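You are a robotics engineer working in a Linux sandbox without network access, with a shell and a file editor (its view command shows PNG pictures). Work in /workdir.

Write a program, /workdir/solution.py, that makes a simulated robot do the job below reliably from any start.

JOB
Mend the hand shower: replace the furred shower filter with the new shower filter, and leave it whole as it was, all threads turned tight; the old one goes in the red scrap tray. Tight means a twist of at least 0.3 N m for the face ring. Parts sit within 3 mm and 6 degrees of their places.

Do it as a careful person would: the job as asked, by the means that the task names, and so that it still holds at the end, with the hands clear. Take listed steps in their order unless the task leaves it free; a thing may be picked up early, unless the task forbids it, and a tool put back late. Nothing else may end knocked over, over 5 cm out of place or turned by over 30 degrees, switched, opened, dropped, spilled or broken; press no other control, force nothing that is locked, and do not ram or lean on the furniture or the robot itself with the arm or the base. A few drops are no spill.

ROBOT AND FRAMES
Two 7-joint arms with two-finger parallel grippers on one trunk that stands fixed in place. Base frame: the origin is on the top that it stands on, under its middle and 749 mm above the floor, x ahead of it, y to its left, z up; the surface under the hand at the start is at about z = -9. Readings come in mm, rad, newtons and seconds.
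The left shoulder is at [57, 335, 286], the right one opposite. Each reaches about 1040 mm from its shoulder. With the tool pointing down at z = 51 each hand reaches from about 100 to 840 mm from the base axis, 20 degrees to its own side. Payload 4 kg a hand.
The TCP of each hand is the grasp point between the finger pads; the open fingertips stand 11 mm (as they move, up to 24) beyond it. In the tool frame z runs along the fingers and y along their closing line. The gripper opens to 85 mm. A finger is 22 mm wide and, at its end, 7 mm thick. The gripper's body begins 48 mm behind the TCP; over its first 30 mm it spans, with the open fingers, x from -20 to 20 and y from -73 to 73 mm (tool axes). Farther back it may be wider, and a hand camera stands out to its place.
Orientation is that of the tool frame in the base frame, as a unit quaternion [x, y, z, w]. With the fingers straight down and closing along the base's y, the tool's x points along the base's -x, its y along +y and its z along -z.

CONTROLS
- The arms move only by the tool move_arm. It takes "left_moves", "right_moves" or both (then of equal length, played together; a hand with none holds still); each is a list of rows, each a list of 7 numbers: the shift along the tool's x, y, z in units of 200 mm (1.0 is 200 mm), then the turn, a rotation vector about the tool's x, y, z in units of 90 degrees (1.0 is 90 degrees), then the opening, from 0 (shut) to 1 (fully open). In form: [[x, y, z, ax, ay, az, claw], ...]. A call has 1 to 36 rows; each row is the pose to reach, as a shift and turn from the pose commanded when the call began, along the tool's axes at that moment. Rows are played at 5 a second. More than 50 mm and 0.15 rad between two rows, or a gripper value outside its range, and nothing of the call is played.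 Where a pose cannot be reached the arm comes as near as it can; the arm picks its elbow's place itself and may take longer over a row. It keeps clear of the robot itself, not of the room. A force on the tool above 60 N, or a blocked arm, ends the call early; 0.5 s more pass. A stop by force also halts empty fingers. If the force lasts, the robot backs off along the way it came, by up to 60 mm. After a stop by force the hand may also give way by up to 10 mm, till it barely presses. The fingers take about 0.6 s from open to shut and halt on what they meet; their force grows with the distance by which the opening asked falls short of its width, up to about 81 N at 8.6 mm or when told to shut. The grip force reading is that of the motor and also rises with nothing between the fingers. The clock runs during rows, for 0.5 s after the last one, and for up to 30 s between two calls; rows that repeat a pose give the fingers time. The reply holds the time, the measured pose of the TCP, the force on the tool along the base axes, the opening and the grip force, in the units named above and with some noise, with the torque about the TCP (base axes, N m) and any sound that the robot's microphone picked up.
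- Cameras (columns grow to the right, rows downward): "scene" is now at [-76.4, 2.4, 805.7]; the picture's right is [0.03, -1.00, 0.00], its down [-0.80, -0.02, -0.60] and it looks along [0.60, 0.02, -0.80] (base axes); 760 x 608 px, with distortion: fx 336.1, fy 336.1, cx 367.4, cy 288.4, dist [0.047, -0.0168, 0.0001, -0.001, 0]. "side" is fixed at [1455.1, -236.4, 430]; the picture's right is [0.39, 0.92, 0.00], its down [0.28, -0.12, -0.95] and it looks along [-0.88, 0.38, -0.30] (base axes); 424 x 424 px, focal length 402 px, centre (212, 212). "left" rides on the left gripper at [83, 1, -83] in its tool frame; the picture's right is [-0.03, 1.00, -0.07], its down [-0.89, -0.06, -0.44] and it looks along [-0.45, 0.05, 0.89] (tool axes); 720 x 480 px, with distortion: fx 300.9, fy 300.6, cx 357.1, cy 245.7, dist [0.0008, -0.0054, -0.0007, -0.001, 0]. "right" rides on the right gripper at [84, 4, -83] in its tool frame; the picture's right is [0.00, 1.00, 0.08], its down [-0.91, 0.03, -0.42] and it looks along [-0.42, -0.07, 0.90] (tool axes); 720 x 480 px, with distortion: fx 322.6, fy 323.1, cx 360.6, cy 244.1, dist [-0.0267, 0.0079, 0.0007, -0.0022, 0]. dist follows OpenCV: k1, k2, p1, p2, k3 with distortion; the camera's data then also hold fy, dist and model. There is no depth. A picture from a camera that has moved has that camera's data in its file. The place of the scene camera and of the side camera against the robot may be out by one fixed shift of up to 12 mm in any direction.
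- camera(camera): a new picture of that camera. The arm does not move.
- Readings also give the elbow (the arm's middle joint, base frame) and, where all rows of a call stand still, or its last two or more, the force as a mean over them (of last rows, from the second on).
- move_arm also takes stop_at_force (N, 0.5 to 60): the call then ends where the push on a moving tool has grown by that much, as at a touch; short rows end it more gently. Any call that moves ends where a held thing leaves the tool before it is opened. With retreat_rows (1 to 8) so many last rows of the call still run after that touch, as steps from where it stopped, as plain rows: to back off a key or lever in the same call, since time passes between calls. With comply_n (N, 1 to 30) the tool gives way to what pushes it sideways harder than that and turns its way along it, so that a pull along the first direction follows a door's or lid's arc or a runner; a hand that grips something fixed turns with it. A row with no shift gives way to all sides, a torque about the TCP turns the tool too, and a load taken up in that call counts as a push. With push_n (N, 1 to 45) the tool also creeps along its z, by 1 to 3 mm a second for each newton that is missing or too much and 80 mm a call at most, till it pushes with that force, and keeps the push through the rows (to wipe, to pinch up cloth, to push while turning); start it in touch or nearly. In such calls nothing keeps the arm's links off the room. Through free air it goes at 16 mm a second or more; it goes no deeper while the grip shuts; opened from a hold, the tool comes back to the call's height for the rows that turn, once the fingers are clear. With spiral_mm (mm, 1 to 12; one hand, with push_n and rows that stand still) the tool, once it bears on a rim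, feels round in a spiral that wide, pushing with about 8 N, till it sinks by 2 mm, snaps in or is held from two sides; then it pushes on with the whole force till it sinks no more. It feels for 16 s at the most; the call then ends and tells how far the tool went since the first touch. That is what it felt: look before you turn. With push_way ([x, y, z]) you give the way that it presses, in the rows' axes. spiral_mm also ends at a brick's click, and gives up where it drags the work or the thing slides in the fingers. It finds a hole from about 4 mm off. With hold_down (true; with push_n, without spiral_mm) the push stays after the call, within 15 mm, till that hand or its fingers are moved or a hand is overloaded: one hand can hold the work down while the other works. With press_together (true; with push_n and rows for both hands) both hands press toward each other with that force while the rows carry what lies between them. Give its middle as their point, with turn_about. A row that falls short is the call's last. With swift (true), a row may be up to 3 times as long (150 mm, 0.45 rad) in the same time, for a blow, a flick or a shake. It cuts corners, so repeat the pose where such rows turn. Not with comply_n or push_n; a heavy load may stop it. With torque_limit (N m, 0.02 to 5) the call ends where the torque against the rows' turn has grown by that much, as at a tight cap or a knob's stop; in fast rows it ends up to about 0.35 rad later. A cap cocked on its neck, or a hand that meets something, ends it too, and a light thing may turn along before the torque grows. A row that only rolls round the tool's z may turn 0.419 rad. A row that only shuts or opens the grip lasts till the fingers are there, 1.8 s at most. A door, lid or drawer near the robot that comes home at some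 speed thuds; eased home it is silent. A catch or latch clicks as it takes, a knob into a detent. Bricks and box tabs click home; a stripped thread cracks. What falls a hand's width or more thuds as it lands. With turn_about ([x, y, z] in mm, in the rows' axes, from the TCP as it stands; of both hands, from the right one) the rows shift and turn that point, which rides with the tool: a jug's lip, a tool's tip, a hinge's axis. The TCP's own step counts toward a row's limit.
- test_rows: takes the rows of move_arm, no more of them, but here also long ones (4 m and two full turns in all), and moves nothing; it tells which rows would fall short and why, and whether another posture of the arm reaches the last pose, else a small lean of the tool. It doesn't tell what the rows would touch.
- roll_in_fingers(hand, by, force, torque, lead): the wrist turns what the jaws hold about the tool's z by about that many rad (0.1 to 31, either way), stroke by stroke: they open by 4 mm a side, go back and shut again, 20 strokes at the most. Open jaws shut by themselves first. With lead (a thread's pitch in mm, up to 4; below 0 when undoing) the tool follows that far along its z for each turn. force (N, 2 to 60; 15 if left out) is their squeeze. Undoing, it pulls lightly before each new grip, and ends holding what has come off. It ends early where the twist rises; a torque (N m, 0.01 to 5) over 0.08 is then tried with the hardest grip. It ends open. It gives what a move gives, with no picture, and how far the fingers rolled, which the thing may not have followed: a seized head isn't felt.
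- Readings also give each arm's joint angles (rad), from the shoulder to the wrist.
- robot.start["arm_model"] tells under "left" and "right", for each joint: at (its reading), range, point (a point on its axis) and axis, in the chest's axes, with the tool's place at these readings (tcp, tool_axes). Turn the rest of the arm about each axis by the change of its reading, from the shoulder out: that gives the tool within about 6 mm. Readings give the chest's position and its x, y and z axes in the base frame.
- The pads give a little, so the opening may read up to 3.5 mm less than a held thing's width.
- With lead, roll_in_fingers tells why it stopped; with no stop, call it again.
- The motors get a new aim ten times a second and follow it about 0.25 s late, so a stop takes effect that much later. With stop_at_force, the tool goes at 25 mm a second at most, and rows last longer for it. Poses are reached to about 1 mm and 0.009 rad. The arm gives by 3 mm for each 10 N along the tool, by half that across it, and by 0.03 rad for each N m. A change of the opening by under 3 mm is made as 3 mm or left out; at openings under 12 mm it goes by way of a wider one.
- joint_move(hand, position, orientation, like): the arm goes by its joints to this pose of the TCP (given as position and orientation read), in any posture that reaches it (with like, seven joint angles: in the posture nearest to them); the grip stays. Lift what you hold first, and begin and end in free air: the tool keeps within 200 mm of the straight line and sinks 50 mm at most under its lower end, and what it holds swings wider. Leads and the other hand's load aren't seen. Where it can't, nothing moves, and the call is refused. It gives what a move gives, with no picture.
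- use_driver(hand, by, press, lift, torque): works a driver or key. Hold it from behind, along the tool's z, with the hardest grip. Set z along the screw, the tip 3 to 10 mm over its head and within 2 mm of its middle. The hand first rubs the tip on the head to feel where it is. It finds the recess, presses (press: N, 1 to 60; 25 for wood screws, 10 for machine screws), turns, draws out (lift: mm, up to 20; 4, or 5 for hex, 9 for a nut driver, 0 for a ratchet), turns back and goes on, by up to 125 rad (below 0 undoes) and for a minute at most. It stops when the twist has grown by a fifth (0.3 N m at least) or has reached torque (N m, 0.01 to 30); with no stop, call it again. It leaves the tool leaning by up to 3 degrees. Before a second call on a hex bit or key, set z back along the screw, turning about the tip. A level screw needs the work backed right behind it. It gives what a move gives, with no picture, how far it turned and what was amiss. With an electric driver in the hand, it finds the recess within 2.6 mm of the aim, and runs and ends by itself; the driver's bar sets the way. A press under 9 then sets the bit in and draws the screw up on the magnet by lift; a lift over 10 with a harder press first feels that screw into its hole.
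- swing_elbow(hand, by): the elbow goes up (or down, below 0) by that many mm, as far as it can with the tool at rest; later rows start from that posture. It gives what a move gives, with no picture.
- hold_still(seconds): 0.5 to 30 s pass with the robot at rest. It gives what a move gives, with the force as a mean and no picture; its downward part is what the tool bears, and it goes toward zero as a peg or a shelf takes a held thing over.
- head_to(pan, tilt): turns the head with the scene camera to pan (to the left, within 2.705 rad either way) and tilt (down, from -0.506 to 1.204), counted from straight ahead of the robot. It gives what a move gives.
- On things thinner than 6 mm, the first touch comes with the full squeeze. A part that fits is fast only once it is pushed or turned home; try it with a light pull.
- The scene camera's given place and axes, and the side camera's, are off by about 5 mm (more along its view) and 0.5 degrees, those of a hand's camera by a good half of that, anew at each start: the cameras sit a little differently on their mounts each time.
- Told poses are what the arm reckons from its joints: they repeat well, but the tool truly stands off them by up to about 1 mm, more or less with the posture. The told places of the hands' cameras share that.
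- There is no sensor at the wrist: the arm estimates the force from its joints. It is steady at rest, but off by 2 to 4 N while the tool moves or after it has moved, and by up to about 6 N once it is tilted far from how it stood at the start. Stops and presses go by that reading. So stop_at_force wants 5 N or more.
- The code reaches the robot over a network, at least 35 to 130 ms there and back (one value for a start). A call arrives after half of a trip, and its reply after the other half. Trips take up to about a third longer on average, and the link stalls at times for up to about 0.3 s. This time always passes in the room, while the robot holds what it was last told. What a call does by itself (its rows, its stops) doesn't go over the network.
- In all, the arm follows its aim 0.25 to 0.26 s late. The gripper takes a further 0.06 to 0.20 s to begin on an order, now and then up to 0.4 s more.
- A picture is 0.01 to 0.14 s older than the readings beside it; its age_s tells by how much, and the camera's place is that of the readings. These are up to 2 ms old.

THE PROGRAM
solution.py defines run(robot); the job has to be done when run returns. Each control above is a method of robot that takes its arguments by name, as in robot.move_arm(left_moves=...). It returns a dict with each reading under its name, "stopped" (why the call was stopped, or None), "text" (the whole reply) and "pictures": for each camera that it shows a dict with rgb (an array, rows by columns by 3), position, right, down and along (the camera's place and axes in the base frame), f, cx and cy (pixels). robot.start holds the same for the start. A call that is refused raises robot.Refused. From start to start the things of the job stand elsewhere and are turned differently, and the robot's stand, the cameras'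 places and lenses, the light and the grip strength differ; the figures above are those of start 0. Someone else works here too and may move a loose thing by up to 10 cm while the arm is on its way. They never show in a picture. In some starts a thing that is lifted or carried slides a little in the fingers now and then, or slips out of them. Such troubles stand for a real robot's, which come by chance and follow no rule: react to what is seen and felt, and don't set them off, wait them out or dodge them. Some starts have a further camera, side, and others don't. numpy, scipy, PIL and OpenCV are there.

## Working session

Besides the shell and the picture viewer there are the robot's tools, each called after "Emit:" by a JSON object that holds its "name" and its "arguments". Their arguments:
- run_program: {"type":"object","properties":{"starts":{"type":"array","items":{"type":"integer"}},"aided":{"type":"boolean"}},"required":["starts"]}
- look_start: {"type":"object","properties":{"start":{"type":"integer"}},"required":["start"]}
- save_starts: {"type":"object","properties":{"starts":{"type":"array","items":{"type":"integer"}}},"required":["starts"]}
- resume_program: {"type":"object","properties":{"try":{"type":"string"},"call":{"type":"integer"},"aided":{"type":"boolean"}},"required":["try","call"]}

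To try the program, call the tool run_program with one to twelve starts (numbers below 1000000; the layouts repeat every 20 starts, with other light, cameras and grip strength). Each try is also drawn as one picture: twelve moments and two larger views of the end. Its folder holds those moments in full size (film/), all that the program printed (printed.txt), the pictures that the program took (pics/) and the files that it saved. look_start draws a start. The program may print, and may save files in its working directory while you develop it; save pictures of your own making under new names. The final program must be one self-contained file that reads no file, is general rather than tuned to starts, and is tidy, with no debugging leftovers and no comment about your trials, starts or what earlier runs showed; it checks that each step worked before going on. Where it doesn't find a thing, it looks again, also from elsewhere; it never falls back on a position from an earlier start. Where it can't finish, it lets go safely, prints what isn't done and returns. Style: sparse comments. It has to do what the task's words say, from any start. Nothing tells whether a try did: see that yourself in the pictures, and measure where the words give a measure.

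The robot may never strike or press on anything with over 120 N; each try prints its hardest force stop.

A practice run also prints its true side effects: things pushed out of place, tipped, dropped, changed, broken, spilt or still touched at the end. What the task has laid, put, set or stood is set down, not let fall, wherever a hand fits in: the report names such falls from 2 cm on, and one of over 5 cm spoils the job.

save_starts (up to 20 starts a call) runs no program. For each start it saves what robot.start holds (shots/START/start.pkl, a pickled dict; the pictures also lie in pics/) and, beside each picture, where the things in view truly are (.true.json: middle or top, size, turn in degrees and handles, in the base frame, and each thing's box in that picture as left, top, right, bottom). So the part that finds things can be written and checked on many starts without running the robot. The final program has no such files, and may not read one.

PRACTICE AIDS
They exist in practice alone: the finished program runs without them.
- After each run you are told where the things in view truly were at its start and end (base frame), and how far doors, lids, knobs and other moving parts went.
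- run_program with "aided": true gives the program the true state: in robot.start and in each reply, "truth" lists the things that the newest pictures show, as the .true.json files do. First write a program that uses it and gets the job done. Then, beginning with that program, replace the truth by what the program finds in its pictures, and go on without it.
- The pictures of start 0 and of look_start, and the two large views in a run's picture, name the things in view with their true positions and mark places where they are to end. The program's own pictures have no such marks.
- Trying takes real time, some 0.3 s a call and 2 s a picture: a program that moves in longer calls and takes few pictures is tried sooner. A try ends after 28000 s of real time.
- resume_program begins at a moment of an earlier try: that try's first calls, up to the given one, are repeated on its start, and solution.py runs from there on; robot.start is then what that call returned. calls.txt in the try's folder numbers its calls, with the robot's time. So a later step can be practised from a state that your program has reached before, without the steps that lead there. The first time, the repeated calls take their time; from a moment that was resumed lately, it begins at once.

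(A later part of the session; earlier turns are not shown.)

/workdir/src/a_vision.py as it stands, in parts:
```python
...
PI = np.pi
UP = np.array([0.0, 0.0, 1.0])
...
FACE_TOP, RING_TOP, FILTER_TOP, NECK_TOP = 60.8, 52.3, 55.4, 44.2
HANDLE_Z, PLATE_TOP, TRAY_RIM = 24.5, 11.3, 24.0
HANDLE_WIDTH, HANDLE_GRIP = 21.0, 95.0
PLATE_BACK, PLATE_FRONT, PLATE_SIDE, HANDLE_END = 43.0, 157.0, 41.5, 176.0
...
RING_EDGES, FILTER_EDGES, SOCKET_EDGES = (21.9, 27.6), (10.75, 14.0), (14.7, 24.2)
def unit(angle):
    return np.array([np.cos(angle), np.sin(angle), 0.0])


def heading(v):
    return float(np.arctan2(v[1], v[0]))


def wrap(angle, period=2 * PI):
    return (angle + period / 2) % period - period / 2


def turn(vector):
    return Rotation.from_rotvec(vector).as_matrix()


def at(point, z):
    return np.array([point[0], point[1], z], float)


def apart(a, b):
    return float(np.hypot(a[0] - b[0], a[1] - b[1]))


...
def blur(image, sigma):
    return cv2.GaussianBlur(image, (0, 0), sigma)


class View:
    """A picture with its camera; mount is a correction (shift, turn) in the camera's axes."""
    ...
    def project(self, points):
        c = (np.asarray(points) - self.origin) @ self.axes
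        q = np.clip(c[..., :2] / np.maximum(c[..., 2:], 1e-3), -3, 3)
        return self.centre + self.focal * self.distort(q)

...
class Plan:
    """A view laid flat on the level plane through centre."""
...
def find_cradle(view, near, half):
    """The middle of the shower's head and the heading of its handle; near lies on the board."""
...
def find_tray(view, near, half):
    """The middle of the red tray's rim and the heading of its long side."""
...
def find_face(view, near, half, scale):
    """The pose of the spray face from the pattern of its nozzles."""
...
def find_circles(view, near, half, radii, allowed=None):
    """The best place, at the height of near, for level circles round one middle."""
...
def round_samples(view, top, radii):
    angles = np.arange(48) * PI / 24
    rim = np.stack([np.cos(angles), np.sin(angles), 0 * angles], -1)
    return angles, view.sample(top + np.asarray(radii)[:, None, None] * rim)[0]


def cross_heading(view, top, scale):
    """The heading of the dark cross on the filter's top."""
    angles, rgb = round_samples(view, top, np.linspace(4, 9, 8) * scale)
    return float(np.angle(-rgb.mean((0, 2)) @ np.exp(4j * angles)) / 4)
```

```bash
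cd /workdir; cat > src/b_arm.py <<'EOF'


DOWN = np.diag([-1.0, 1.0, -1.0])
WRIST_LENGTH, ARM_SPAN, ROLL_RANGE = 310.0, 705.0, 2.75
TRAVEL_Z = 340.0


class Failed(Exception):
    pass


def tip_length(opening):
    """How far the fingertips stand beyond the TCP."""
    return float(np.sqrt(57.15 ** 2 - (opening / 2 - 5.8) ** 2) - 32.8)


def attitude(yaw, lean=(0, 0, 0)):
    return turn(lean) @ turn(yaw * UP) @ DOWN


class Arm:
    """One arm. Its tool points down, is turned by yaw about the vertical and then leant."""

    def __init__(self, robot, hand, readings):
        self.robot, self.hand, self.readings = robot, hand, readings
        self.side = 1 if hand == "left" else -1
        self.shoulder = np.array([57.0, 335.0 * self.side, 286.0])
        self.rest = np.array([300.0, 380.0 * self.side, TRAVEL_Z + 20])
        self.asked = min(self.opening, 85.0)
        self.mount = None

    def read(self, name):
        return np.array(self.readings[f"{self.hand}_{name}"], float)

    @property
    def position(self):
        return self.read("position")

    @property
    def axes(self):
        return Rotation.from_quat(self.read("orientation")).as_matrix()

    @property
    def opening(self):
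        return float(self.read("opening"))

    @property
    def roll(self):
        return float(self.read("joint angles")[6])

    @property
    def lean(self):
        along = self.axes[:, 2]
        axis = np.cross(-UP, along)
        size = np.linalg.norm(axis)
        return axis * np.arctan2(size, -along[2]) / max(size, 1e-9)

    @property
    def yaw(self):
        return heading((turn(-self.lean) @ self.axes @ DOWN)[:, 0])

    def roll_at(self, point, spin):
        """About where the last joint stands at that point, after a turn by spin."""
        swing = wrap(heading(point - self.shoulder) - heading(self.position - self.shoulder))
        return self.roll + self.side * (swing - spin)

    def spin_to(self, point, yaw, period=2 * PI):
        """The least turn to yaw, or a whole period from it, that the last joint allows."""
        spins = wrap(yaw - self.yaw, period) + period * np.arange(-6, 7)
        return min(spins, key=lambda s: abs(s) + 30 * max(0.0, abs(self.roll_at(point, s)) - ROLL_RANGE))

    def lean_to_reach(self, point):
        out = unit(heading(point - self.shoulder))
        for angle in np.arange(0, 0.76, 0.05):
            lean = angle * np.cross(out, UP)
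            if np.linalg.norm(point + WRIST_LENGTH * turn(lean) @ UP - self.shoulder) < ARM_SPAN:
                return lean
        raise Failed(f"the {self.hand} hand cannot reach {np.round(point)}")

    def play(self, poses, **limits):
        """Play poses given as (shift in mm, turn in rad) in the tool's axes; tell why it stopped."""
        rows = [[*map(float, np.divide(shift, 200)), *map(float, np.divide(rotation, PI / 2)), self.asked / 85]
                for shift, rotation in poses]
        self.readings.update(self.robot.move_arm(**{f"{self.hand}_moves": rows}, **limits))
        return self.readings["stopped"]

    def line(self, point, spin=0.0, lean=None, step=40.0, **limits):
        """Go straight to a point while turning by spin; tell why it stopped, if it did."""
        point = np.asarray(point, float)
        lean = self.lean if lean is None else np.asarray(lean, float)
        while True:
            start, axes, yaw, leant = self.position, self.axes, self.yaw, self.lean
            count = max(1, int(np.ceil(max(np.linalg.norm(point - start) / step,
                                           (abs(spin) + np.linalg.norm(lean - leant)) / 0.14))))
            shares = np.arange(1, count + 1)[:20] / count
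            poses = [(axes.T @ (point - start) * k,
                      Rotation.from_matrix(axes.T @ attitude(yaw + k * spin, leant + k * (lean - leant))).as_rotvec())
                     for k in shares]
            stopped = self.play(poses + poses[-1:], **limits)
            if stopped:
                return stopped
            lag = wrap(yaw + shares[-1] * spin - self.yaw)
            if np.linalg.norm(start + shares[-1] * (point - start) - self.position) > 8 or abs(lag) > 0.15:
                raise Failed(f"the {self.hand} hand fell short of {np.round(point)}")
            if shares[-1] == 1:
                return None
            spin = spin * (1 - shares[-1]) + lag

    def go(self, point, yaw=None, lean=(0, 0, 0), step=40.0, spin=None):
        """Move through free air."""
        point = np.asarray(point, float)
        if spin is None:
            spin = self.spin_to(point, self.yaw, 0.3) if yaw is None else self.spin_to(point, yaw)
        stopped = self.line(point, spin, lean, step)
        if stopped:
            raise Failed(f"the {self.hand} hand was stopped on its way: {stopped}")

    def settle(self, point, yaw, lean=(0, 0, 0)):
        """Take out what the last move left over."""
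        for _ in range(4):
            askew = abs(wrap(yaw - self.yaw)) > 0.01 or np.linalg.norm(self.lean - lean) > 0.005
            if np.linalg.norm(point - self.position) < 0.3 and not askew:
                return
            self.go(point, lean=lean, step=5, spin=wrap(yaw - self.yaw))

    def feel(self, point, force=7.0, step=2.0):
        """Creep to a point; tell whether the tool met something on the way."""
        return bool(self.line(point, step=step, stop_at_force=force))

    def screw(self, angle, lead, pace, **limits):
        """Turn clockwise about the tool's axis, following a thread."""
        count = int(np.ceil(abs(angle) / pace))
        steps = angle * np.arange(1, count + 1) / count
        return self.play([(a * lead / (2 * PI) * UP, a * UP) for a in steps], **limits)

    def fingers(self, opening):
        self.asked = float(np.clip(opening, 0, 85))
        self.play([(0 * UP, 0 * UP)] * 3)

    def grips(self):
        return self.opening > self.asked + 1.5 and self.read("gripper_force") > 6

    def twist(self):
        """The torque about the vertical, at rest."""
        values = []
        for _ in range(2):
            self.readings.update(self.robot.hold_still(seconds=0.5))
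            values.append(self.read("wrist_torque")[2])
        return float(np.mean(values))

    def rise(self, z, step=40.0):
        if self.position[2] < z - 1:
            self.go(at(self.position, z), lean=self.lean, step=step, spin=0.0)

    def park(self):
        self.rise(TRAVEL_Z)
        self.go(self.rest)

    def look(self):
        return View(self.robot.camera(camera=self.hand)["pictures"][self.hand], self.mount)
EOF
cat > src/c_job.py <<'EOF'


LEAD = 1.7
FINAL_TWIST = 0.9


@dataclass
class Part:
    """A round part: where it is gripped, how high its top sits in the shower and where it was last seen."""
    name: str
    width: float
    height: float
    depth: float
    seat: float
    period: float
    top: np.ndarray = None

    @property
    def hold(self):
        """The TCP's height over the top when the part is gripped."""
        return tip_length(self.width) - self.depth


class Job:
    def __init__(self, robot):
        self.robot = robot
        readings = dict(robot.start)
        self.arms = [Arm(robot, hand, readings) for hand in ("left", "right")]
        self.worker, self.helper = self.arms
        self.board, self.scale = 0.0, 1.0
        self.head = self.along = self.tray = None
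        self.held = self.in_hand = None
        self.handle_held = False

    def level(self, height):
        return self.board + height * self.scale

    def beside_head(self, ahead, left, z):
        return at(self.head + ahead * unit(self.along) + left * unit(self.along + PI / 2), z)

    def from_cradle(self, points):
        """The level distance from the cradle and the shower on it."""
        ahead, left = ((points - self.head) @ unit(self.along + a) for a in (0, PI / 2))
        s = self.scale
        return np.hypot(np.maximum(np.maximum(-PLATE_BACK * s - ahead, ahead - HANDLE_END * s), 0),
                        np.maximum(abs(left) - PLATE_SIDE * s, 0))

    def scene_views(self):
        for aim in (None, (0.0, 1.0), (0.6, 1.0), (-0.6, 1.0)):
            if aim:
                self.robot.head_to(pan=aim[0], tilt=aim[1])
            yield View(self.robot.camera(camera="scene")["pictures"]["scene"])

    def survey(self):
        for arm in self.arms:
            arm.park()
        middle, cradle = np.array([480.0, 0.0, 0.0]), None
        for view in self.scene_views():
            cradle = cradle or find_cradle(view, middle, 520)
            self.tray = self.tray or find_tray(view, middle, 520)
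            if cradle and self.tray:
                break
        else:
            raise Failed("the shower or the scrap tray is not in sight")
        self.head, self.along = cradle
        if abs(np.sin(self.along)) > 0.45:
            order = sorted(self.arms, key=lambda arm: arm.side * np.sin(self.along))
        else:
            order = sorted(self.arms, key=lambda arm: apart(arm.shoulder, self.tray[0]))
        self.worker, self.helper = order

    def measure(self):
        """Find the head exactly, and with it how the worker's camera sits on its mount."""
        arm, shots = self.worker, []

        def shoot(half):
            view = arm.look()
            sight = find_face(view, self.head, half, self.scale)
            if sight:
                shots.append((view.picture, sight))
                self.calibrate(shots)
            return sight

        arm.go(at(self.head, TRAVEL_Z), self.along)
        for ahead, left, z in ((40, 0, 190), (0, 0, 160), (40, 40, 160), (40, -40, 160)):
            arm.go(self.beside_head(ahead, left, z), self.along)
            if shoot(60):
                break
        else:
            raise Failed("the spray face is not in sight")
        arm.go(self.head + 65 * UP, self.along)
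        shoot(20)
        over = self.head + 40 * UP
        for roll in np.sign(arm.roll) * np.array([2.0, 0.65, -0.65, -2.0]):
            arm.go(over, spin=arm.side * (arm.roll - roll))
            shoot(15)
        if len(shots) < 4:
            raise Failed("the spray face could not be measured")
        arm.fingers(15)
        arm.settle(self.head + 36 * UP, arm.yaw)
        if not arm.feel(self.head + 12 * UP, 6, 1.5):
            raise Failed("the spray face was not felt where it was seen")
        self.calibrate(shots, arm.position[2] - tip_length(15))
        arm.rise(self.head[2] + 40)
        self.board = self.head[2] - FACE_TOP * self.scale
        cradle = find_cradle(View(shots[0][0], arm.mount), self.beside_head(55, 0, self.board), 170)
        if cradle and abs(wrap(cradle[1] - self.along)) < 0.1:
            self.along = cradle[1]
        if abs(wrap(self.face_yaw - self.along, PI / 3)) < 0.05:
            self.along += wrap(self.face_yaw - self.along, PI / 3)
        s = self.scale
        self.ring = Part("face ring", 55.6 * s, 16.3 * s, 12.0, self.level(RING_TOP), 0.3)
        self.face = Part("spray face", 43.2 * s, 16.6 * s, 10.0, self.level(FACE_TOP), PI / 3)
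        self.old = Part("furred filter", 28.4 * s, 21.1 * s, 8.5, self.level(FILTER_TOP), 0.3)
        self.new = Part("new filter", 28.4 * s, 21.1 * s, 8.5, self.level(FILTER_TOP), PI / 2)
        for part in (self.ring, self.face, self.old):
            part.top = at(self.head, part.seat)

    def calibrate(self, shots, touched=None):
        def misfit(p):
            errors = [p[:3] / 3, p[3:6] / 0.005, [(p[10] - 1) / 0.04]]
            if touched is not None:
                errors.append([(p[8] - touched) / 0.05])
            for picture, sight in shots:
                yaw = sight.yaw + wrap(p[9] - sight.yaw, PI / 3)
                dots = p[6:9] + p[10] * sight.model @ turn(yaw * UP).T
                errors.append((View(picture, p[:6]).project(dots) - sight.pixels).ravel() / 0.7)
            return np.concatenate(errors)

        first = shots[0][1]
        p = least_squares(misfit, [0, 0, 0, 0, 0, 0, *first.top, first.yaw, 1], x_scale="jac").x
        self.worker.mount, self.head, self.face_yaw, self.scale = p[:6], p[6:9], p[9], p[10]

    def see(self, part, view, near, half):
        """Look for a part whose top is about level, at the height of near."""
        if part is self.face:
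            return find_face(view, near, half, self.scale)
        radii = np.array(RING_EDGES if part is self.ring else FILTER_EDGES) * self.scale
        sight = find_circles(view, near, half, radii)
        if part is self.ring:
            return sight if sight.score > 0.42 else None
        red, _, blue = round_samples(view, sight.top, [radii.mean()])[1].mean((0, 1))
        if sight.score < 0.35 or (blue > 1.15 * red) != (part is self.new):
            return None
        sight.yaw = cross_heading(view, sight.top, self.scale)
        return sight

    def overviews(self):
        arm = self.worker
        arm.rise(self.board + 130)
        for ahead, left in ((-90, 20), (-200, 30), (30, 30), (-90, -50), (-90, 110)):
            arm.go(self.beside_head(ahead, left, self.board + 230), self.along)
            yield arm.look()

    def search(self, part):
        for view in self.overviews():
            sight = self.see(part, view, at(self.worker.position, self.board + part.height), 260)
            if sight:
                part.top = sight.top
                return
        raise Failed(f"the {part.name} is not in sight")

    def free_spot(self):
        """A bare place on the board with room for the fingers round it."""
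        spots = np.array([self.beside_head(ahead, left, self.board)
                          for ahead in range(-210, -80, 5) for left in range(-60, 121, 5)])
        for view in self.overviews():
            plan = Plan(view, self.beside_head(-140, 30, self.board), 220, 1.0)
            smooth = blur(plan.log, 1.5)
            slope = np.hypot(cv2.Sobel(smooth, -1, 1, 0), cv2.Sobel(smooth, -1, 0, 1)).max(2) / 8
            room = cv2.distanceTransform(np.uint8((slope < 0.03) & plan.valid), cv2.DIST_L2, 5)
            x, y = np.round(spots - plan.corner)[:, :2].astype(int).T
            clear = np.minimum(room[y, x], self.from_cradle(spots))
            merit = np.minimum(clear, 62) - 0.1 * np.linalg.norm(spots - self.head, axis=1)
            if clear[merit.argmax()] > 45:
                return spots[merit.argmax()]
        raise Failed("there is no free place on the board")

    def pick(self, part, yaw=None):
        """Shut the fingers on a part where it is now."""
        arm = self.worker
        for _ in range(6):
            if part.top is None:
                self.search(part)
            arm.rise(self.level(FACE_TOP) + 40)
            arm.asked = part.width + 16
            arm.go(at(part.top, self.level(FACE_TOP) + 40), self.along if yaw is None else yaw)
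            sight = self.see(part, arm.look(), part.top, 45)
            if not sight:
                part.top = None
                continue
            part.top = sight.top
            grip_yaw = yaw
            if yaw is None:
                grip_yaw = self.along + (0 if part is self.ring else wrap(sight.yaw - self.along, part.period))
            goal = part.top + part.hold * UP
            arm.go(at(goal, arm.position[2]), grip_yaw)
            arm.go(goal + (part.depth + 8) * UP, grip_yaw)
            if arm.feel(goal, 8, 4):
                continue
            sight = self.see(part, arm.look(), part.top, 6)
            if not sight:
                continue
            part.top = sight.top
            arm.settle(part.top + part.hold * UP, grip_yaw)
            arm.fingers(part.width - 5)
            if arm.grips() and abs(arm.opening - part.width) < 2.5:
                sight = self.see(part, arm.look(), part.top, 6)
                if sight and apart(sight.top, arm.position) < 2:
                    self.held, self.in_hand = part, arm.axes.T @ (sight.top - arm.position)
                    return
            arm.fingers(part.width + 16)
        raise Failed(f"the {part.name} could not be gripped")

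    def carry(self, point, yaw):
        arm, part = self.worker, self.held
        z = self.level(FACE_TOP) + 7 + part.height + part.hold
        arm.rise(z, 15)
        arm.go(at(point, z), yaw, step=25)

    def let_go(self):
        arm, part = self.worker, self.held
        arm.fingers(part.width + 12)
        part.top = arm.position + arm.axes @ self.in_hand
        self.held = None

    def set_down(self, spot):
        arm, part = self.worker, self.held
        self.carry(spot, self.along)
        goal = at(spot, self.board + part.height + part.hold)
        arm.go(goal + 25 * UP, self.along, step=20)
        arm.feel(goal - 4 * UP, 6, 3)
        self.let_go()
        part.top[2] = self.board + part.height
        arm.rise(self.level(FACE_TOP) + 40)

    def grip_ring(self, roll, raised, squeeze):
        """Take hold of the ring on the head, with the last joint wound to roll."""
        arm, ring = self.worker, self.ring
        goal = at(self.head, ring.seat + raised + ring.hold)
        arm.fingers(ring.width + 14)
        arm.go(at(goal, max(arm.position[2], goal[2])), spin=arm.side * (arm.roll - roll))
        sight = self.see(self.face, arm.look(), self.head, 10)
        if not sight:
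            raise Failed("the spray face is not on the head")
        self.head = at(sight.top, self.head[2])
        goal = at(self.head, goal[2])
        if arm.position[2] > goal[2] + 5 and arm.feel(goal, 8, 4):
            raise Failed("the fingers do not get down beside the face ring")
        arm.settle(goal, arm.yaw)
        free = arm.twist()
        arm.fingers(ring.width - squeeze)
        if not arm.grips() or abs(arm.opening - ring.width) > 3:
            raise Failed("the face ring could not be gripped")
        return free

    def unscrew(self, strokes):
        arm = self.worker
        for stroke in range(strokes):
            self.grip_ring(arm.side * 1.55, min(stroke * LEAD / 2, 3), 7)
            if arm.screw(-3.1, LEAD, 0.2, torque_limit=2.5):
                raise Failed("the face ring does not turn")
        arm.fingers(self.ring.width + 14)
        arm.rise(self.head[2] + 40)

    def hold_handle(self):
        arm, s = self.helper, self.scale
        self.worker.park()
        point = self.beside_head(HANDLE_GRIP * s, 0, self.level(HANDLE_Z))
        toward = np.sign((arm.shoulder - self.worker.shoulder) @ unit(self.along + PI / 2))
        lean, yaw = -0.4 * toward * unit(self.along), self.along + PI
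        back = turn(lean) @ UP
        goal = point + (tip_length(HANDLE_WIDTH) - 3) * back
        arm.asked = HANDLE_WIDTH * s + 11
        arm.go(at(self.head, TRAVEL_Z), yaw)
        arm.go(goal + 120 * back, yaw, lean)
        self.handle_held = True
        arm.go(goal + 25 * back, yaw, lean)
        arm.settle(goal + 25 * back, yaw, lean)
        arm.feel(goal, 8, 4)
        arm.fingers(HANDLE_WIDTH * s - 6)
        if not arm.grips() or abs(arm.opening - HANDLE_WIDTH * s) > 3:
            raise Failed("the handle could not be gripped")
        self.worker.go(self.beside_head(-90, 0, TRAVEL_Z), self.along)

    def release_handle(self):
        arm = self.helper
        arm.fingers(HANDLE_WIDTH * self.scale + 11)
        back = -arm.axes[:, 2]
        arm.go(arm.position + 130 * back, lean=arm.lean, spin=0.0)
        self.handle_held = False
        arm.go(at(arm.position + 0.25 * (arm.rest - arm.position), TRAVEL_Z), lean=arm.lean)
        arm.park()

    def draw_off(self, part):
        arm = self.worker
        self.pick(part, self.along)
        return not arm.feel(arm.position + 18 * UP, 20, 3)

    def take_apart(self):
        self.unscrew(5)
        self.hold_handle()
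        self.ring.top = at(self.head, self.ring.seat + 3.2)
        for part in (self.ring, self.face):
            spot = self.free_spot()
            self.worker.go(self.beside_head(-60, 0, self.level(FACE_TOP) + 45), self.along)
            if not self.draw_off(part):
                raise Failed(f"the {part.name} does not come off")
            self.set_down(spot)

    def scrap(self):
        arm, part = self.worker, self.old
        if not self.draw_off(part):
            raise Failed(f"the {part.name} does not come out")
        self.carry(self.beside_head(-70, 0, 0), self.along)
        self.release_handle()
        reach = part.hold + part.height
        for z in (75, 45):
            middle = at(self.tray[0], self.board + z)
            lean = arm.lean_to_reach(middle + reach * UP)
            back = turn(lean) @ UP
            arm.go(middle + reach * back, lean=lean, step=25)
            if z == 75:
                self.tray = find_tray(arm.look(), at(middle, self.board), 170) or self.tray
        arm.feel(at(middle, self.board) + reach * back, 6, 3)
        self.let_go()
        arm.go(arm.position + 40 * back + 50 * UP, lean=lean)
        arm.look()

    def fit(self, part):
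        arm = self.worker
        arm.go(self.head + 45 * UP, self.along)
        if part is self.new:
            arm.go(self.head + 25 * UP, self.along)
            sight = find_circles(arm.look(), at(self.head, self.level(NECK_TOP)), 10, np.array(SOCKET_EDGES) * self.scale)
            self.head = at(sight.top, self.head[2])
        self.pick(part)
        self.carry(self.head, self.along)
        sight = self.see(part, arm.look(), arm.position + arm.axes @ self.in_hand, 8)
        offset = arm.position - sight.top
        goal = at(self.head, part.seat) + offset
        arm.settle(goal + (24 if part is self.ring else 15) * UP, self.along)
        arm.feel(goal - 4 * UP, 8, 2)
        print("gap", part.name, arm.position - goal)
        self.let_go()
        arm.go(self.head + 35 * UP, self.along)
        sight = self.see(part, arm.look(), at(self.head, part.seat), 8)

    def tighten(self):
        arm = self.worker
        for stroke in range(9):
            self.grip_ring(-arm.side * 1.55, max(3 - stroke * LEAD / 2, 0.5), 3.5)
            arm.play([(0.6 * UP, 0 * UP)])
            if arm.screw(3.1, LEAD, 0.14, torque_limit=0.45):
                break
        else:
            raise Failed("the face ring does not take its thread")
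        free = self.grip_ring(0.0, 0, 8)
        for _ in range(60):
            arm.screw(0.012, LEAD, 0.012)
            if arm.twist() - free > FINAL_TWIST:
                break
        else:
            raise Failed("the face ring does not get tight")
        arm.fingers(self.ring.width + 14)
        arm.rise(self.head[2] + 40)
        view = arm.look()
        self.see(self.face, view, self.head, 8)
        self.see(self.ring, view, at(self.head, self.ring.seat), 8)


def run(robot):
    job = Job(robot)
    try:
        job.survey()
        job.measure()
        job.take_apart()
        job.scrap()
        for part in (job.new, job.face, job.ring):
            job.fit(part)
        job.tighten()
        job.worker.park()
    except Failed as trouble:
        print("Not done:", trouble)
EOF
cat > dev/log.py <<'EOF'


# ---- development logging (not part of the final program)
import functools as _ft, traceback as _tb
_LOG = open('log.txt', 'w'); _ST = {'n': 0, 'truth': {}, 'depth': 0}
def _w(*a): print('  ' * _ST['depth'], *a, file=_LOG, flush=True)
def _f(x):
    if isinstance(x, Sight): return f"S({np.round(x.top,1).tolist()} yaw {np.degrees(x.yaw):.1f} tilt {np.degrees(x.tilt):.1f} sc {x.score:.2f})"
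    if isinstance(x, Part): return x.name
    if isinstance(x, View): return 'view'
    if isinstance(x, np.ndarray): return str(np.round(x, 1).tolist()) if x.size < 8 else 'array'
    if isinstance(x, float): return f"{x:.2f}"
    if isinstance(x, tuple): return '(' + ', '.join(map(_f, x)) + ')'
    if isinstance(x, list): return f'list{len(x)}'
    return str(x)
class _Robot:
    def __init__(s, robot): s._r = robot; s.start = robot.start; s.Refused = robot.Refused
    def __getattr__(s, name):
        fn = getattr(s._r, name)
        def call(**kw):
            r = fn(**kw); _ST['n'] += 1
            if name == 'camera':
                p = r['pictures'][kw['camera']]
                _w(f"#{_ST['n']} camera {kw['camera']} {_f(p['position'])}")
            elif 'clock' in r:
                h = _ST['h'] = 'left' if 'left_moves' in kw else 'right' if 'right_moves' in kw else _ST.get('h', 'left')
                e = Rotation.from_matrix(Rotation.from_quat(r[h + '_orientation']).as_matrix() @ DOWN).as_euler('ZYX', degrees=True)
                x = [l[:110] for l in r['text'].split('\n') if not l.startswith(('left_', 'right_', 'left j', 'right j', 'chest', 'head', 'clock'))]
                _w(f"#{_ST['n']} {name[:4]} {h[0]} t{r['clock']} {r[h+'_position']} {_f(e)} F{r[h+'_ft_force']} Tz{r[h+'_wrist_torque'][2]} op{r[h+'_opening']} gf{r[h+'_gripper_force']} q7 {r[h+'_joint angles'][6]}", *x)
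            for o in r.get('truth', []):
                if 'centre' in o:
                    v = np.array(o['centre'] + [o['yaw'], o['tilt']]); old = _ST['truth'].get(o['name'])
                    if old is None or abs(v - old).max() > (0.5 if name == 'camera' else 1.5):
                        _ST['truth'][o['name']] = v; _w('      T', o['name'], v.astype(int).tolist())
            return {k: v for k, v in r.items() if k != 'truth'}
        return call
def _trace(name, fn):
    @_ft.wraps(fn)
    def g(self, *a, **k):
        quiet = name in ('see', 'calibrate')
        if not quiet: _w('>', name, *map(_f, a))
        _ST['depth'] += 1
        try: r = fn(self, *a, **k)
        except Exception as e:
            _w('!', name, type(e).__name__, str(e)[:150]); raise
        finally: _ST['depth'] -= 1
        if name == 'calibrate': _w('= calibrate', np.round(self.worker.mount, 4).tolist(), _f(self.head), _f(np.degrees(self.face_yaw)), round(self.scale, 4))
        elif quiet: _w('=', name, *map(_f, a), '->', _f(r))
        elif r is not None: _w('<', name, _f(r))
        return r
    return g
import inspect as _in
for _n, _fn in list(vars(Job).items()):
    if _in.isfunction(_fn) and not _in.isgeneratorfunction(_fn) and _n not in ('__init__', 'level', 'beside_head', 'from_cradle', 'room_at', 'on_head', 'ground_at'):
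        setattr(Job, _n, _trace(_n, _fn))
_run = run
def run(robot):
    try: _run(_Robot(robot))
    except Exception: print(_tb.format_exc()[-900:])
EOF
cat > dev/build.sh <<'EOF'
#!/bin/bash
cd /workdir; cat src/a_vision.py src/b_arm.py src/c_job.py "$@" > solution.py; python3 -c "import ast;ast.parse(open('solution.py').read())"
EOF
chmod +x dev/build.sh; dev/build.sh dev/log.py
```

```text
(no output)
```

Emit:
{"name": "run_program", "arguments": {"starts": [0,1], "aided": true}}

```text
start 0: the program ran to its end; ended at 167 s after 100 calls; force stops 0; side effects: wj shower body is still touched; picture: runs/012_start0/film.png
truly, at the start (base frame, mm): new shower filter middle [373.0, 60.0, 9.0], turned 153.0 degrees; spray face middle [515.0, 8.0, 49.0], turned 7.0 degrees; face ring middle [515.0, 8.0, 41.0], turned 7.0 degrees; red scrap tray top [736.0, 142.0, 3.0], turned -30.0 degrees; bin liner roll middle [448.0, 354.0, 76.0], turned 131.0 degrees; hand shower body middle [586.0, 17.0, 25.0], turned 7.0 degrees; shower repair board middle [538.0, 48.0, 12.0], turned 7.0 degrees; shampoo dispenser bottle middle [234.0, -332.0, 56.0], turned -19.0 degrees; red scrap tray middle [736.0, 142.0, 10.0], turned -30.0 degrees; hand shower leaflet middle [814.0, 365.0, 124.0], turned 9.0 degrees
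truly, at the end (base frame, mm): new shower filter middle [373.0, 60.0, 9.0], turned 153.0 degrees; spray face middle [515.0, 7.0, 49.0], turned 7.0 degrees; face ring middle [515.0, 8.0, 44.0], turned 180.0 degrees; red scrap tray top [736.0, 142.0, 3.0], turned -30.0 degrees; hand shower body middle [586.0, 16.0, 25.0], turned 7.0 degrees; shower repair board middle [538.0, 48.0, 12.0], turned 7.0 degrees; red scrap tray middle [736.0, 142.0, 10.0], turned -30.0 degrees; bin liner roll middle [448.0, 354.0, 76.0], turned 131.0 degrees; hand shower leaflet middle [814.0, 365.0, 124.0], turned 9.0 degrees
Not done: the left hand fell short of [426.  -5. 340.]

start 1: the program ran to its end; ended at 451 s after 341 calls; force stops 0; side effects: none; picture: runs/012_start1/film.png
truly, at the start (base frame, mm): new shower filter middle [473.0, 272.0, 19.0], turned -133.0 degrees; spray face middle [331.0, 182.0, 62.0], turned -122.0 degrees; face ring middle [331.0, 182.0, 53.0], turned -122.0 degrees; red scrap tray top [275.0, -106.0, 12.0], turned 154.0 degrees; hand shower body middle [291.0, 117.0, 36.0], turned -122.0 degrees; shower repair board middle [349.0, 136.0, 23.0], turned -122.0 degrees; red scrap tray middle [275.0, -106.0, 19.0], turned 154.0 degrees; sparkling water bottle middle [641.0, 52.0, 100.0], turned -127.0 degrees; hand shower leaflet middle [458.0, -241.0, 133.0], turned -119.0 degrees
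truly, at the end (base frame, mm): new shower filter middle [332.0, 183.0, 54.0], turned -111.0 degrees; spray face middle [332.0, 184.0, 62.0], turned -123.0 degrees; face ring middle [332.0, 183.0, 53.0], turned -19.0 degrees; furred shower filter middle [277.0, -106.0, 23.0], turned -122.0 degrees; red scrap tray top [275.0, -106.0, 12.0], turned 154.0 degrees; hand shower leaflet middle [458.0, -241.0, 133.0], turned -119.0 degrees; hand shower body middle [292.0, 119.0, 36.0], turned -122.0 degrees; shower repair board middle [349.0, 136.0, 23.0], turned -122.0 degrees; red scrap tray middle [275.0, -106.0, 19.0], turned 154.0 degrees
gap new filter [-0.18299745  0.2429886   0.40855638]
gap spray face [0.06850111 0.61694294 0.0141624 ]
gap face ring [-0.69230857 -0.11836737  4.8803139 ]
```

```bash
cd /workdir; grep -E "calibrate|Failed" runs/012_start0/log.txt | tail -4| cut -c1-200; grep -B4 -m1 "Failed" runs/012_start0/log.txt | cut -c1-330; echo; grep -E "^ *(>|=|<)|T (new|spray)" runs/012_start1/log.txt | grep -v "grip_ring" | sed -n '8,9p;26,200p' | cut -c1-150 | sed 's/^ *//; s/ view / /'
```

```text
   = calibrate [0.7306, -0.7703, -0.4724, -0.0002, 0.0048, 0.0013] [515.6, 8.1, 62.0] 7.18 0.9583
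   = calibrate [0.2976, -2.8151, 3.3671, -0.0005, 0.0055, 0.0013] [515.6, 8.1, 57.6] 7.19 0.9594
     ! hold_handle Failed the left hand fell short of [426.  -5. 340.]
   ! take_apart Failed the left hand fell short of [426.  -5. 340.]
     #98 move r t159.9 [607.0, 10.6, 42.5] [-173.0, -0.4, -23.1] F[0.5, 0.7, 1.1] Tz0.09 op20.0 gf42.5 q7 -0.105
           T face ring [515, 8, 44, 180, 0]
     #99 move l t164.7 [379.1, 139.7, 347.3] [103.2, -0.1, 0.1] F[-1.7, 0.3, -0.3] Tz-0.1 op67.6 gf0.1 q7 0.037
     #100 move l t167.2 [414.1, 38.3, 344.0] [35.6, 0.1, -0.3] F[-0.4, -0.4, 0.7] Tz-0.37 op67.6 gf0.1 q7 1.264 left hand out of reach, approached as far as the arm can: row 9 (row 9: joint 1 at its end (1 is at the should
     ! hold_handle Failed the left hand fell short of [426.  -5. 340.]

= calibrate [-0.6939, -0.8691, -1.1278, 0.0048, 0.0093, -0.0051] [331.5, 181.1, 72.6] -1.66 1.0102
= calibrate [-0.5931, -0.8945, -1.5897, 0.0035, 0.0096, -0.005] [331.6, 181.0, 72.9] -1.65 1.0111
< free_spot [387.8, 283.5, 8.8]
> draw_off face ring
> pick face ring -2.12
= see face ring [331.7, 183.0, 65.1] 45 -> S([332.7, 183.0, 65.1] yaw 0.0 tilt 0.0 sc 0.73)
= see face ring [332.7, 183.0, 65.1] 6 -> S([332.7, 183.4, 65.1] yaw 0.0 tilt 0.0 sc 0.62)
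= see face ring [332.7, 183.4, 65.1] 6 -> S([332.8, 182.7, 65.1] yaw 0.0 tilt 0.0 sc 0.60)
< draw_off True
> set_down [387.8, 283.5, 8.8]
> carry [387.8, 283.5, 8.8] -2.12
> let_go
> free_spot
T spray face [332, 183, 62, -122, 0]
< free_spot [478.5, 192.4, 8.8]
> draw_off spray face
> pick spray face -2.12
= see spray face [331.5, 181.0, 70.5] 45 -> S([332.5, 183.1, 70.3] yaw -1.5 tilt 0.3 sc 1.00)
T new shower filter [473, 273, 19, -133, 0]
= see spray face [332.5, 183.1, 70.3] 6 -> S([332.5, 183.0, 70.7] yaw -1.6 tilt 0.2 sc 1.00)
T spray face [332, 184, 62, -122, 0]
= see spray face [332.5, 183.0, 70.7] 6 -> S([332.2, 183.4, 70.6] yaw -1.6 tilt 0.3 sc 1.00)
T spray face [332, 184, 80, -122, 0]
< draw_off True
> set_down [478.5, 192.4, 8.8]
> carry [478.5, 192.4, 8.8] -2.12
T spray face [332, 183, 86, -122, 0]
T spray face [478, 192, 85, -122, 1]
T spray face [478, 192, 42, -122, 1]
T spray face [478, 192, 17, -122, 0]
> let_go
> scrap
> draw_off furred filter
> pick furred filter -2.12
= see furred filter [331.5, 181.0, 65.0] 45 -> S([333.3, 183.5, 65.0] yaw -22.5 tilt 0.0 sc 0.71)
= see furred filter [333.3, 183.5, 65.0] 6 -> S([333.0, 183.8, 65.0] yaw -26.0 tilt 0.0 sc 0.48)
= see furred filter [333.0, 183.8, 65.0] 6 -> None
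= see furred filter [333.0, 183.8, 65.0] 45 -> S([333.1, 183.8, 65.0] yaw -21.9 tilt 0.0 sc 0.71)
= see furred filter [333.1, 183.8, 65.0] 6 -> S([333.1, 183.7, 65.0] yaw -30.3 tilt 0.0 sc 0.44)
= see furred filter [333.1, 183.7, 65.0] 6 -> S([332.3, 184.0, 65.0] yaw -31.6 tilt 0.0 sc 0.36)
< draw_off True
> carry [368.5, 242.6, 0.0] -2.12
> release_handle
> let_go
> fit new filter
> pick new filter
> search new filter
= see new filter [397.9, 250.1, 30.2] 260 -> S([473.3, 272.5, 30.2] yaw -43.4 tilt 0.0 sc 0.92)
= see new filter [473.3, 272.5, 30.2] 45 -> S([474.1, 272.4, 30.2] yaw -42.8 tilt 0.0 sc 0.92)
= see new filter [474.1, 272.4, 30.2] 6 -> S([474.1, 273.3, 30.2] yaw -38.3 tilt 0.0 sc 0.79)
= see new filter [474.1, 273.3, 30.2] 6 -> S([473.9, 273.3, 30.2] yaw -33.4 tilt 0.0 sc 0.63)
> carry [333.2, 183.5, 70.5] -2.12
T new shower filter [473, 273, 89, -125, 0]
T new shower filter [332, 182, 89, -114, 0]
= see new filter [333.5, 182.6, 100.0] 8 -> S([333.1, 182.3, 100.0] yaw -22.8 tilt 0.0 sc 0.47)
T new shower filter [332, 183, 68, -113, 0]
T new shower filter [333, 183, 54, -107, 0]
> let_go
= see new filter [333.2, 183.5, 65.0] 8 -> S([333.2, 183.6, 65.0] yaw -14.3 tilt 0.0 sc 0.63)
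> fit spray face
> pick spray face
= see spray face [478.7, 192.0, 25.6] 45 -> S([479.4, 191.7, 25.7] yaw -1.5 tilt 0.4 sc 1.00)
= see spray face [479.4, 191.7, 25.7] 6 -> S([478.6, 191.8, 25.1] yaw -1.5 tilt 0.3 sc 1.00)
= see spray face [478.6, 191.8, 25.1] 6 -> S([478.6, 192.1, 25.0] yaw -1.5 tilt 0.3 sc 1.00)
> carry [333.2, 183.5, 70.5] -2.12
T spray face [479, 192, 86, -122, 0]
T spray face [332, 184, 86, -122, 0]
= see spray face [332.5, 183.9, 93.9] 8 -> S([332.3, 183.8, 94.2] yaw -2.0 tilt 0.1 sc 1.00)
T spray face [333, 184, 77, -122, 0]
T spray face [333, 185, 62, -122, 0]
> let_go
T new shower filter [333, 184, 54, -107, 0]
= see spray face [333.2, 183.5, 70.5] 8 -> S([333.7, 184.3, 70.6] yaw -1.5 tilt 0.3 sc 1.00)
> fit face ring
> pick face ring
= see face ring [387.9, 282.6, 25.3] 45 -> S([388.5, 283.2, 25.3] yaw 0.0 tilt 0.0 sc 0.82)
= see face ring [388.5, 283.2, 25.3] 6 -> S([388.5, 283.5, 25.3] yaw 0.0 tilt 0.0 sc 0.68)
= see face ring [388.5, 283.5, 25.3] 6 -> S([388.6, 283.7, 25.3] yaw 0.0 tilt 0.0 sc 0.62)
> carry [333.2, 183.5, 70.5] -2.12
= see face ring [333.4, 183.1, 94.2] 8 -> S([333.5, 182.9, 94.2] yaw 0.0 tilt 0.0 sc 0.62)
T new shower filter [332, 182, 54, -111, 0]
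T spray face [332, 183, 62, -121, 0]
> let_go
T spray face [331, 183, 62, -121, 0]
= see face ring [333.2, 183.5, 61.9] 8 -> S([331.4, 182.2, 61.9] yaw 0.0 tilt 0.0 sc 0.50)
> tighten
= see spray face [333.2, 183.5, 70.5] 10 -> S([331.9, 183.2, 70.5] yaw -1.5 tilt 0.2 sc 1.00)
T spray face [333, 183, 62, -123, 0]
T new shower filter [332, 183, 54, -110, 0]
= see spray face [331.9, 183.2, 70.5] 10 -> S([332.8, 182.9, 70.3] yaw -2.7 tilt 0.2 sc 1.00)
T new shower filter [332, 183, 54, -111, 0]
T spray face [333, 184, 62, -123, 0]
= see spray face [332.8, 182.9, 70.5] 10 -> S([333.1, 183.5, 70.2] yaw -2.8 tilt 0.2 sc 1.00)
T new shower filter [332, 184, 54, -111, 0]
= see spray face [333.1, 183.5, 70.5] 10 -> S([333.0, 183.7, 70.3] yaw -2.8 tilt 0.2 sc 1.00)
= see spray face [333.0, 183.7, 70.5] 10 -> S([333.0, 183.6, 70.3] yaw -2.9 tilt 0.2 sc 1.00)
T new shower filter [331, 184, 54, -110, 0]
T spray face [332, 184, 62, -122, 0]
= see spray face [333.0, 183.6, 70.5] 10 -> S([332.1, 183.5, 70.5] yaw -2.3 tilt 0.4 sc 1.00)
T new shower filter [332, 183, 54, -111, 0]
T spray face [332, 184, 62, -123, 0]
= see spray face [332.1, 183.5, 70.5] 8 -> S([332.8, 183.2, 70.4] yaw -2.7 tilt 0.3 sc 1.00)
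= see face ring [332.1, 183.5, 61.9] 8 -> S([333.3, 183.1, 61.9] yaw 0.0 tilt 0.0 sc 0.59)
```

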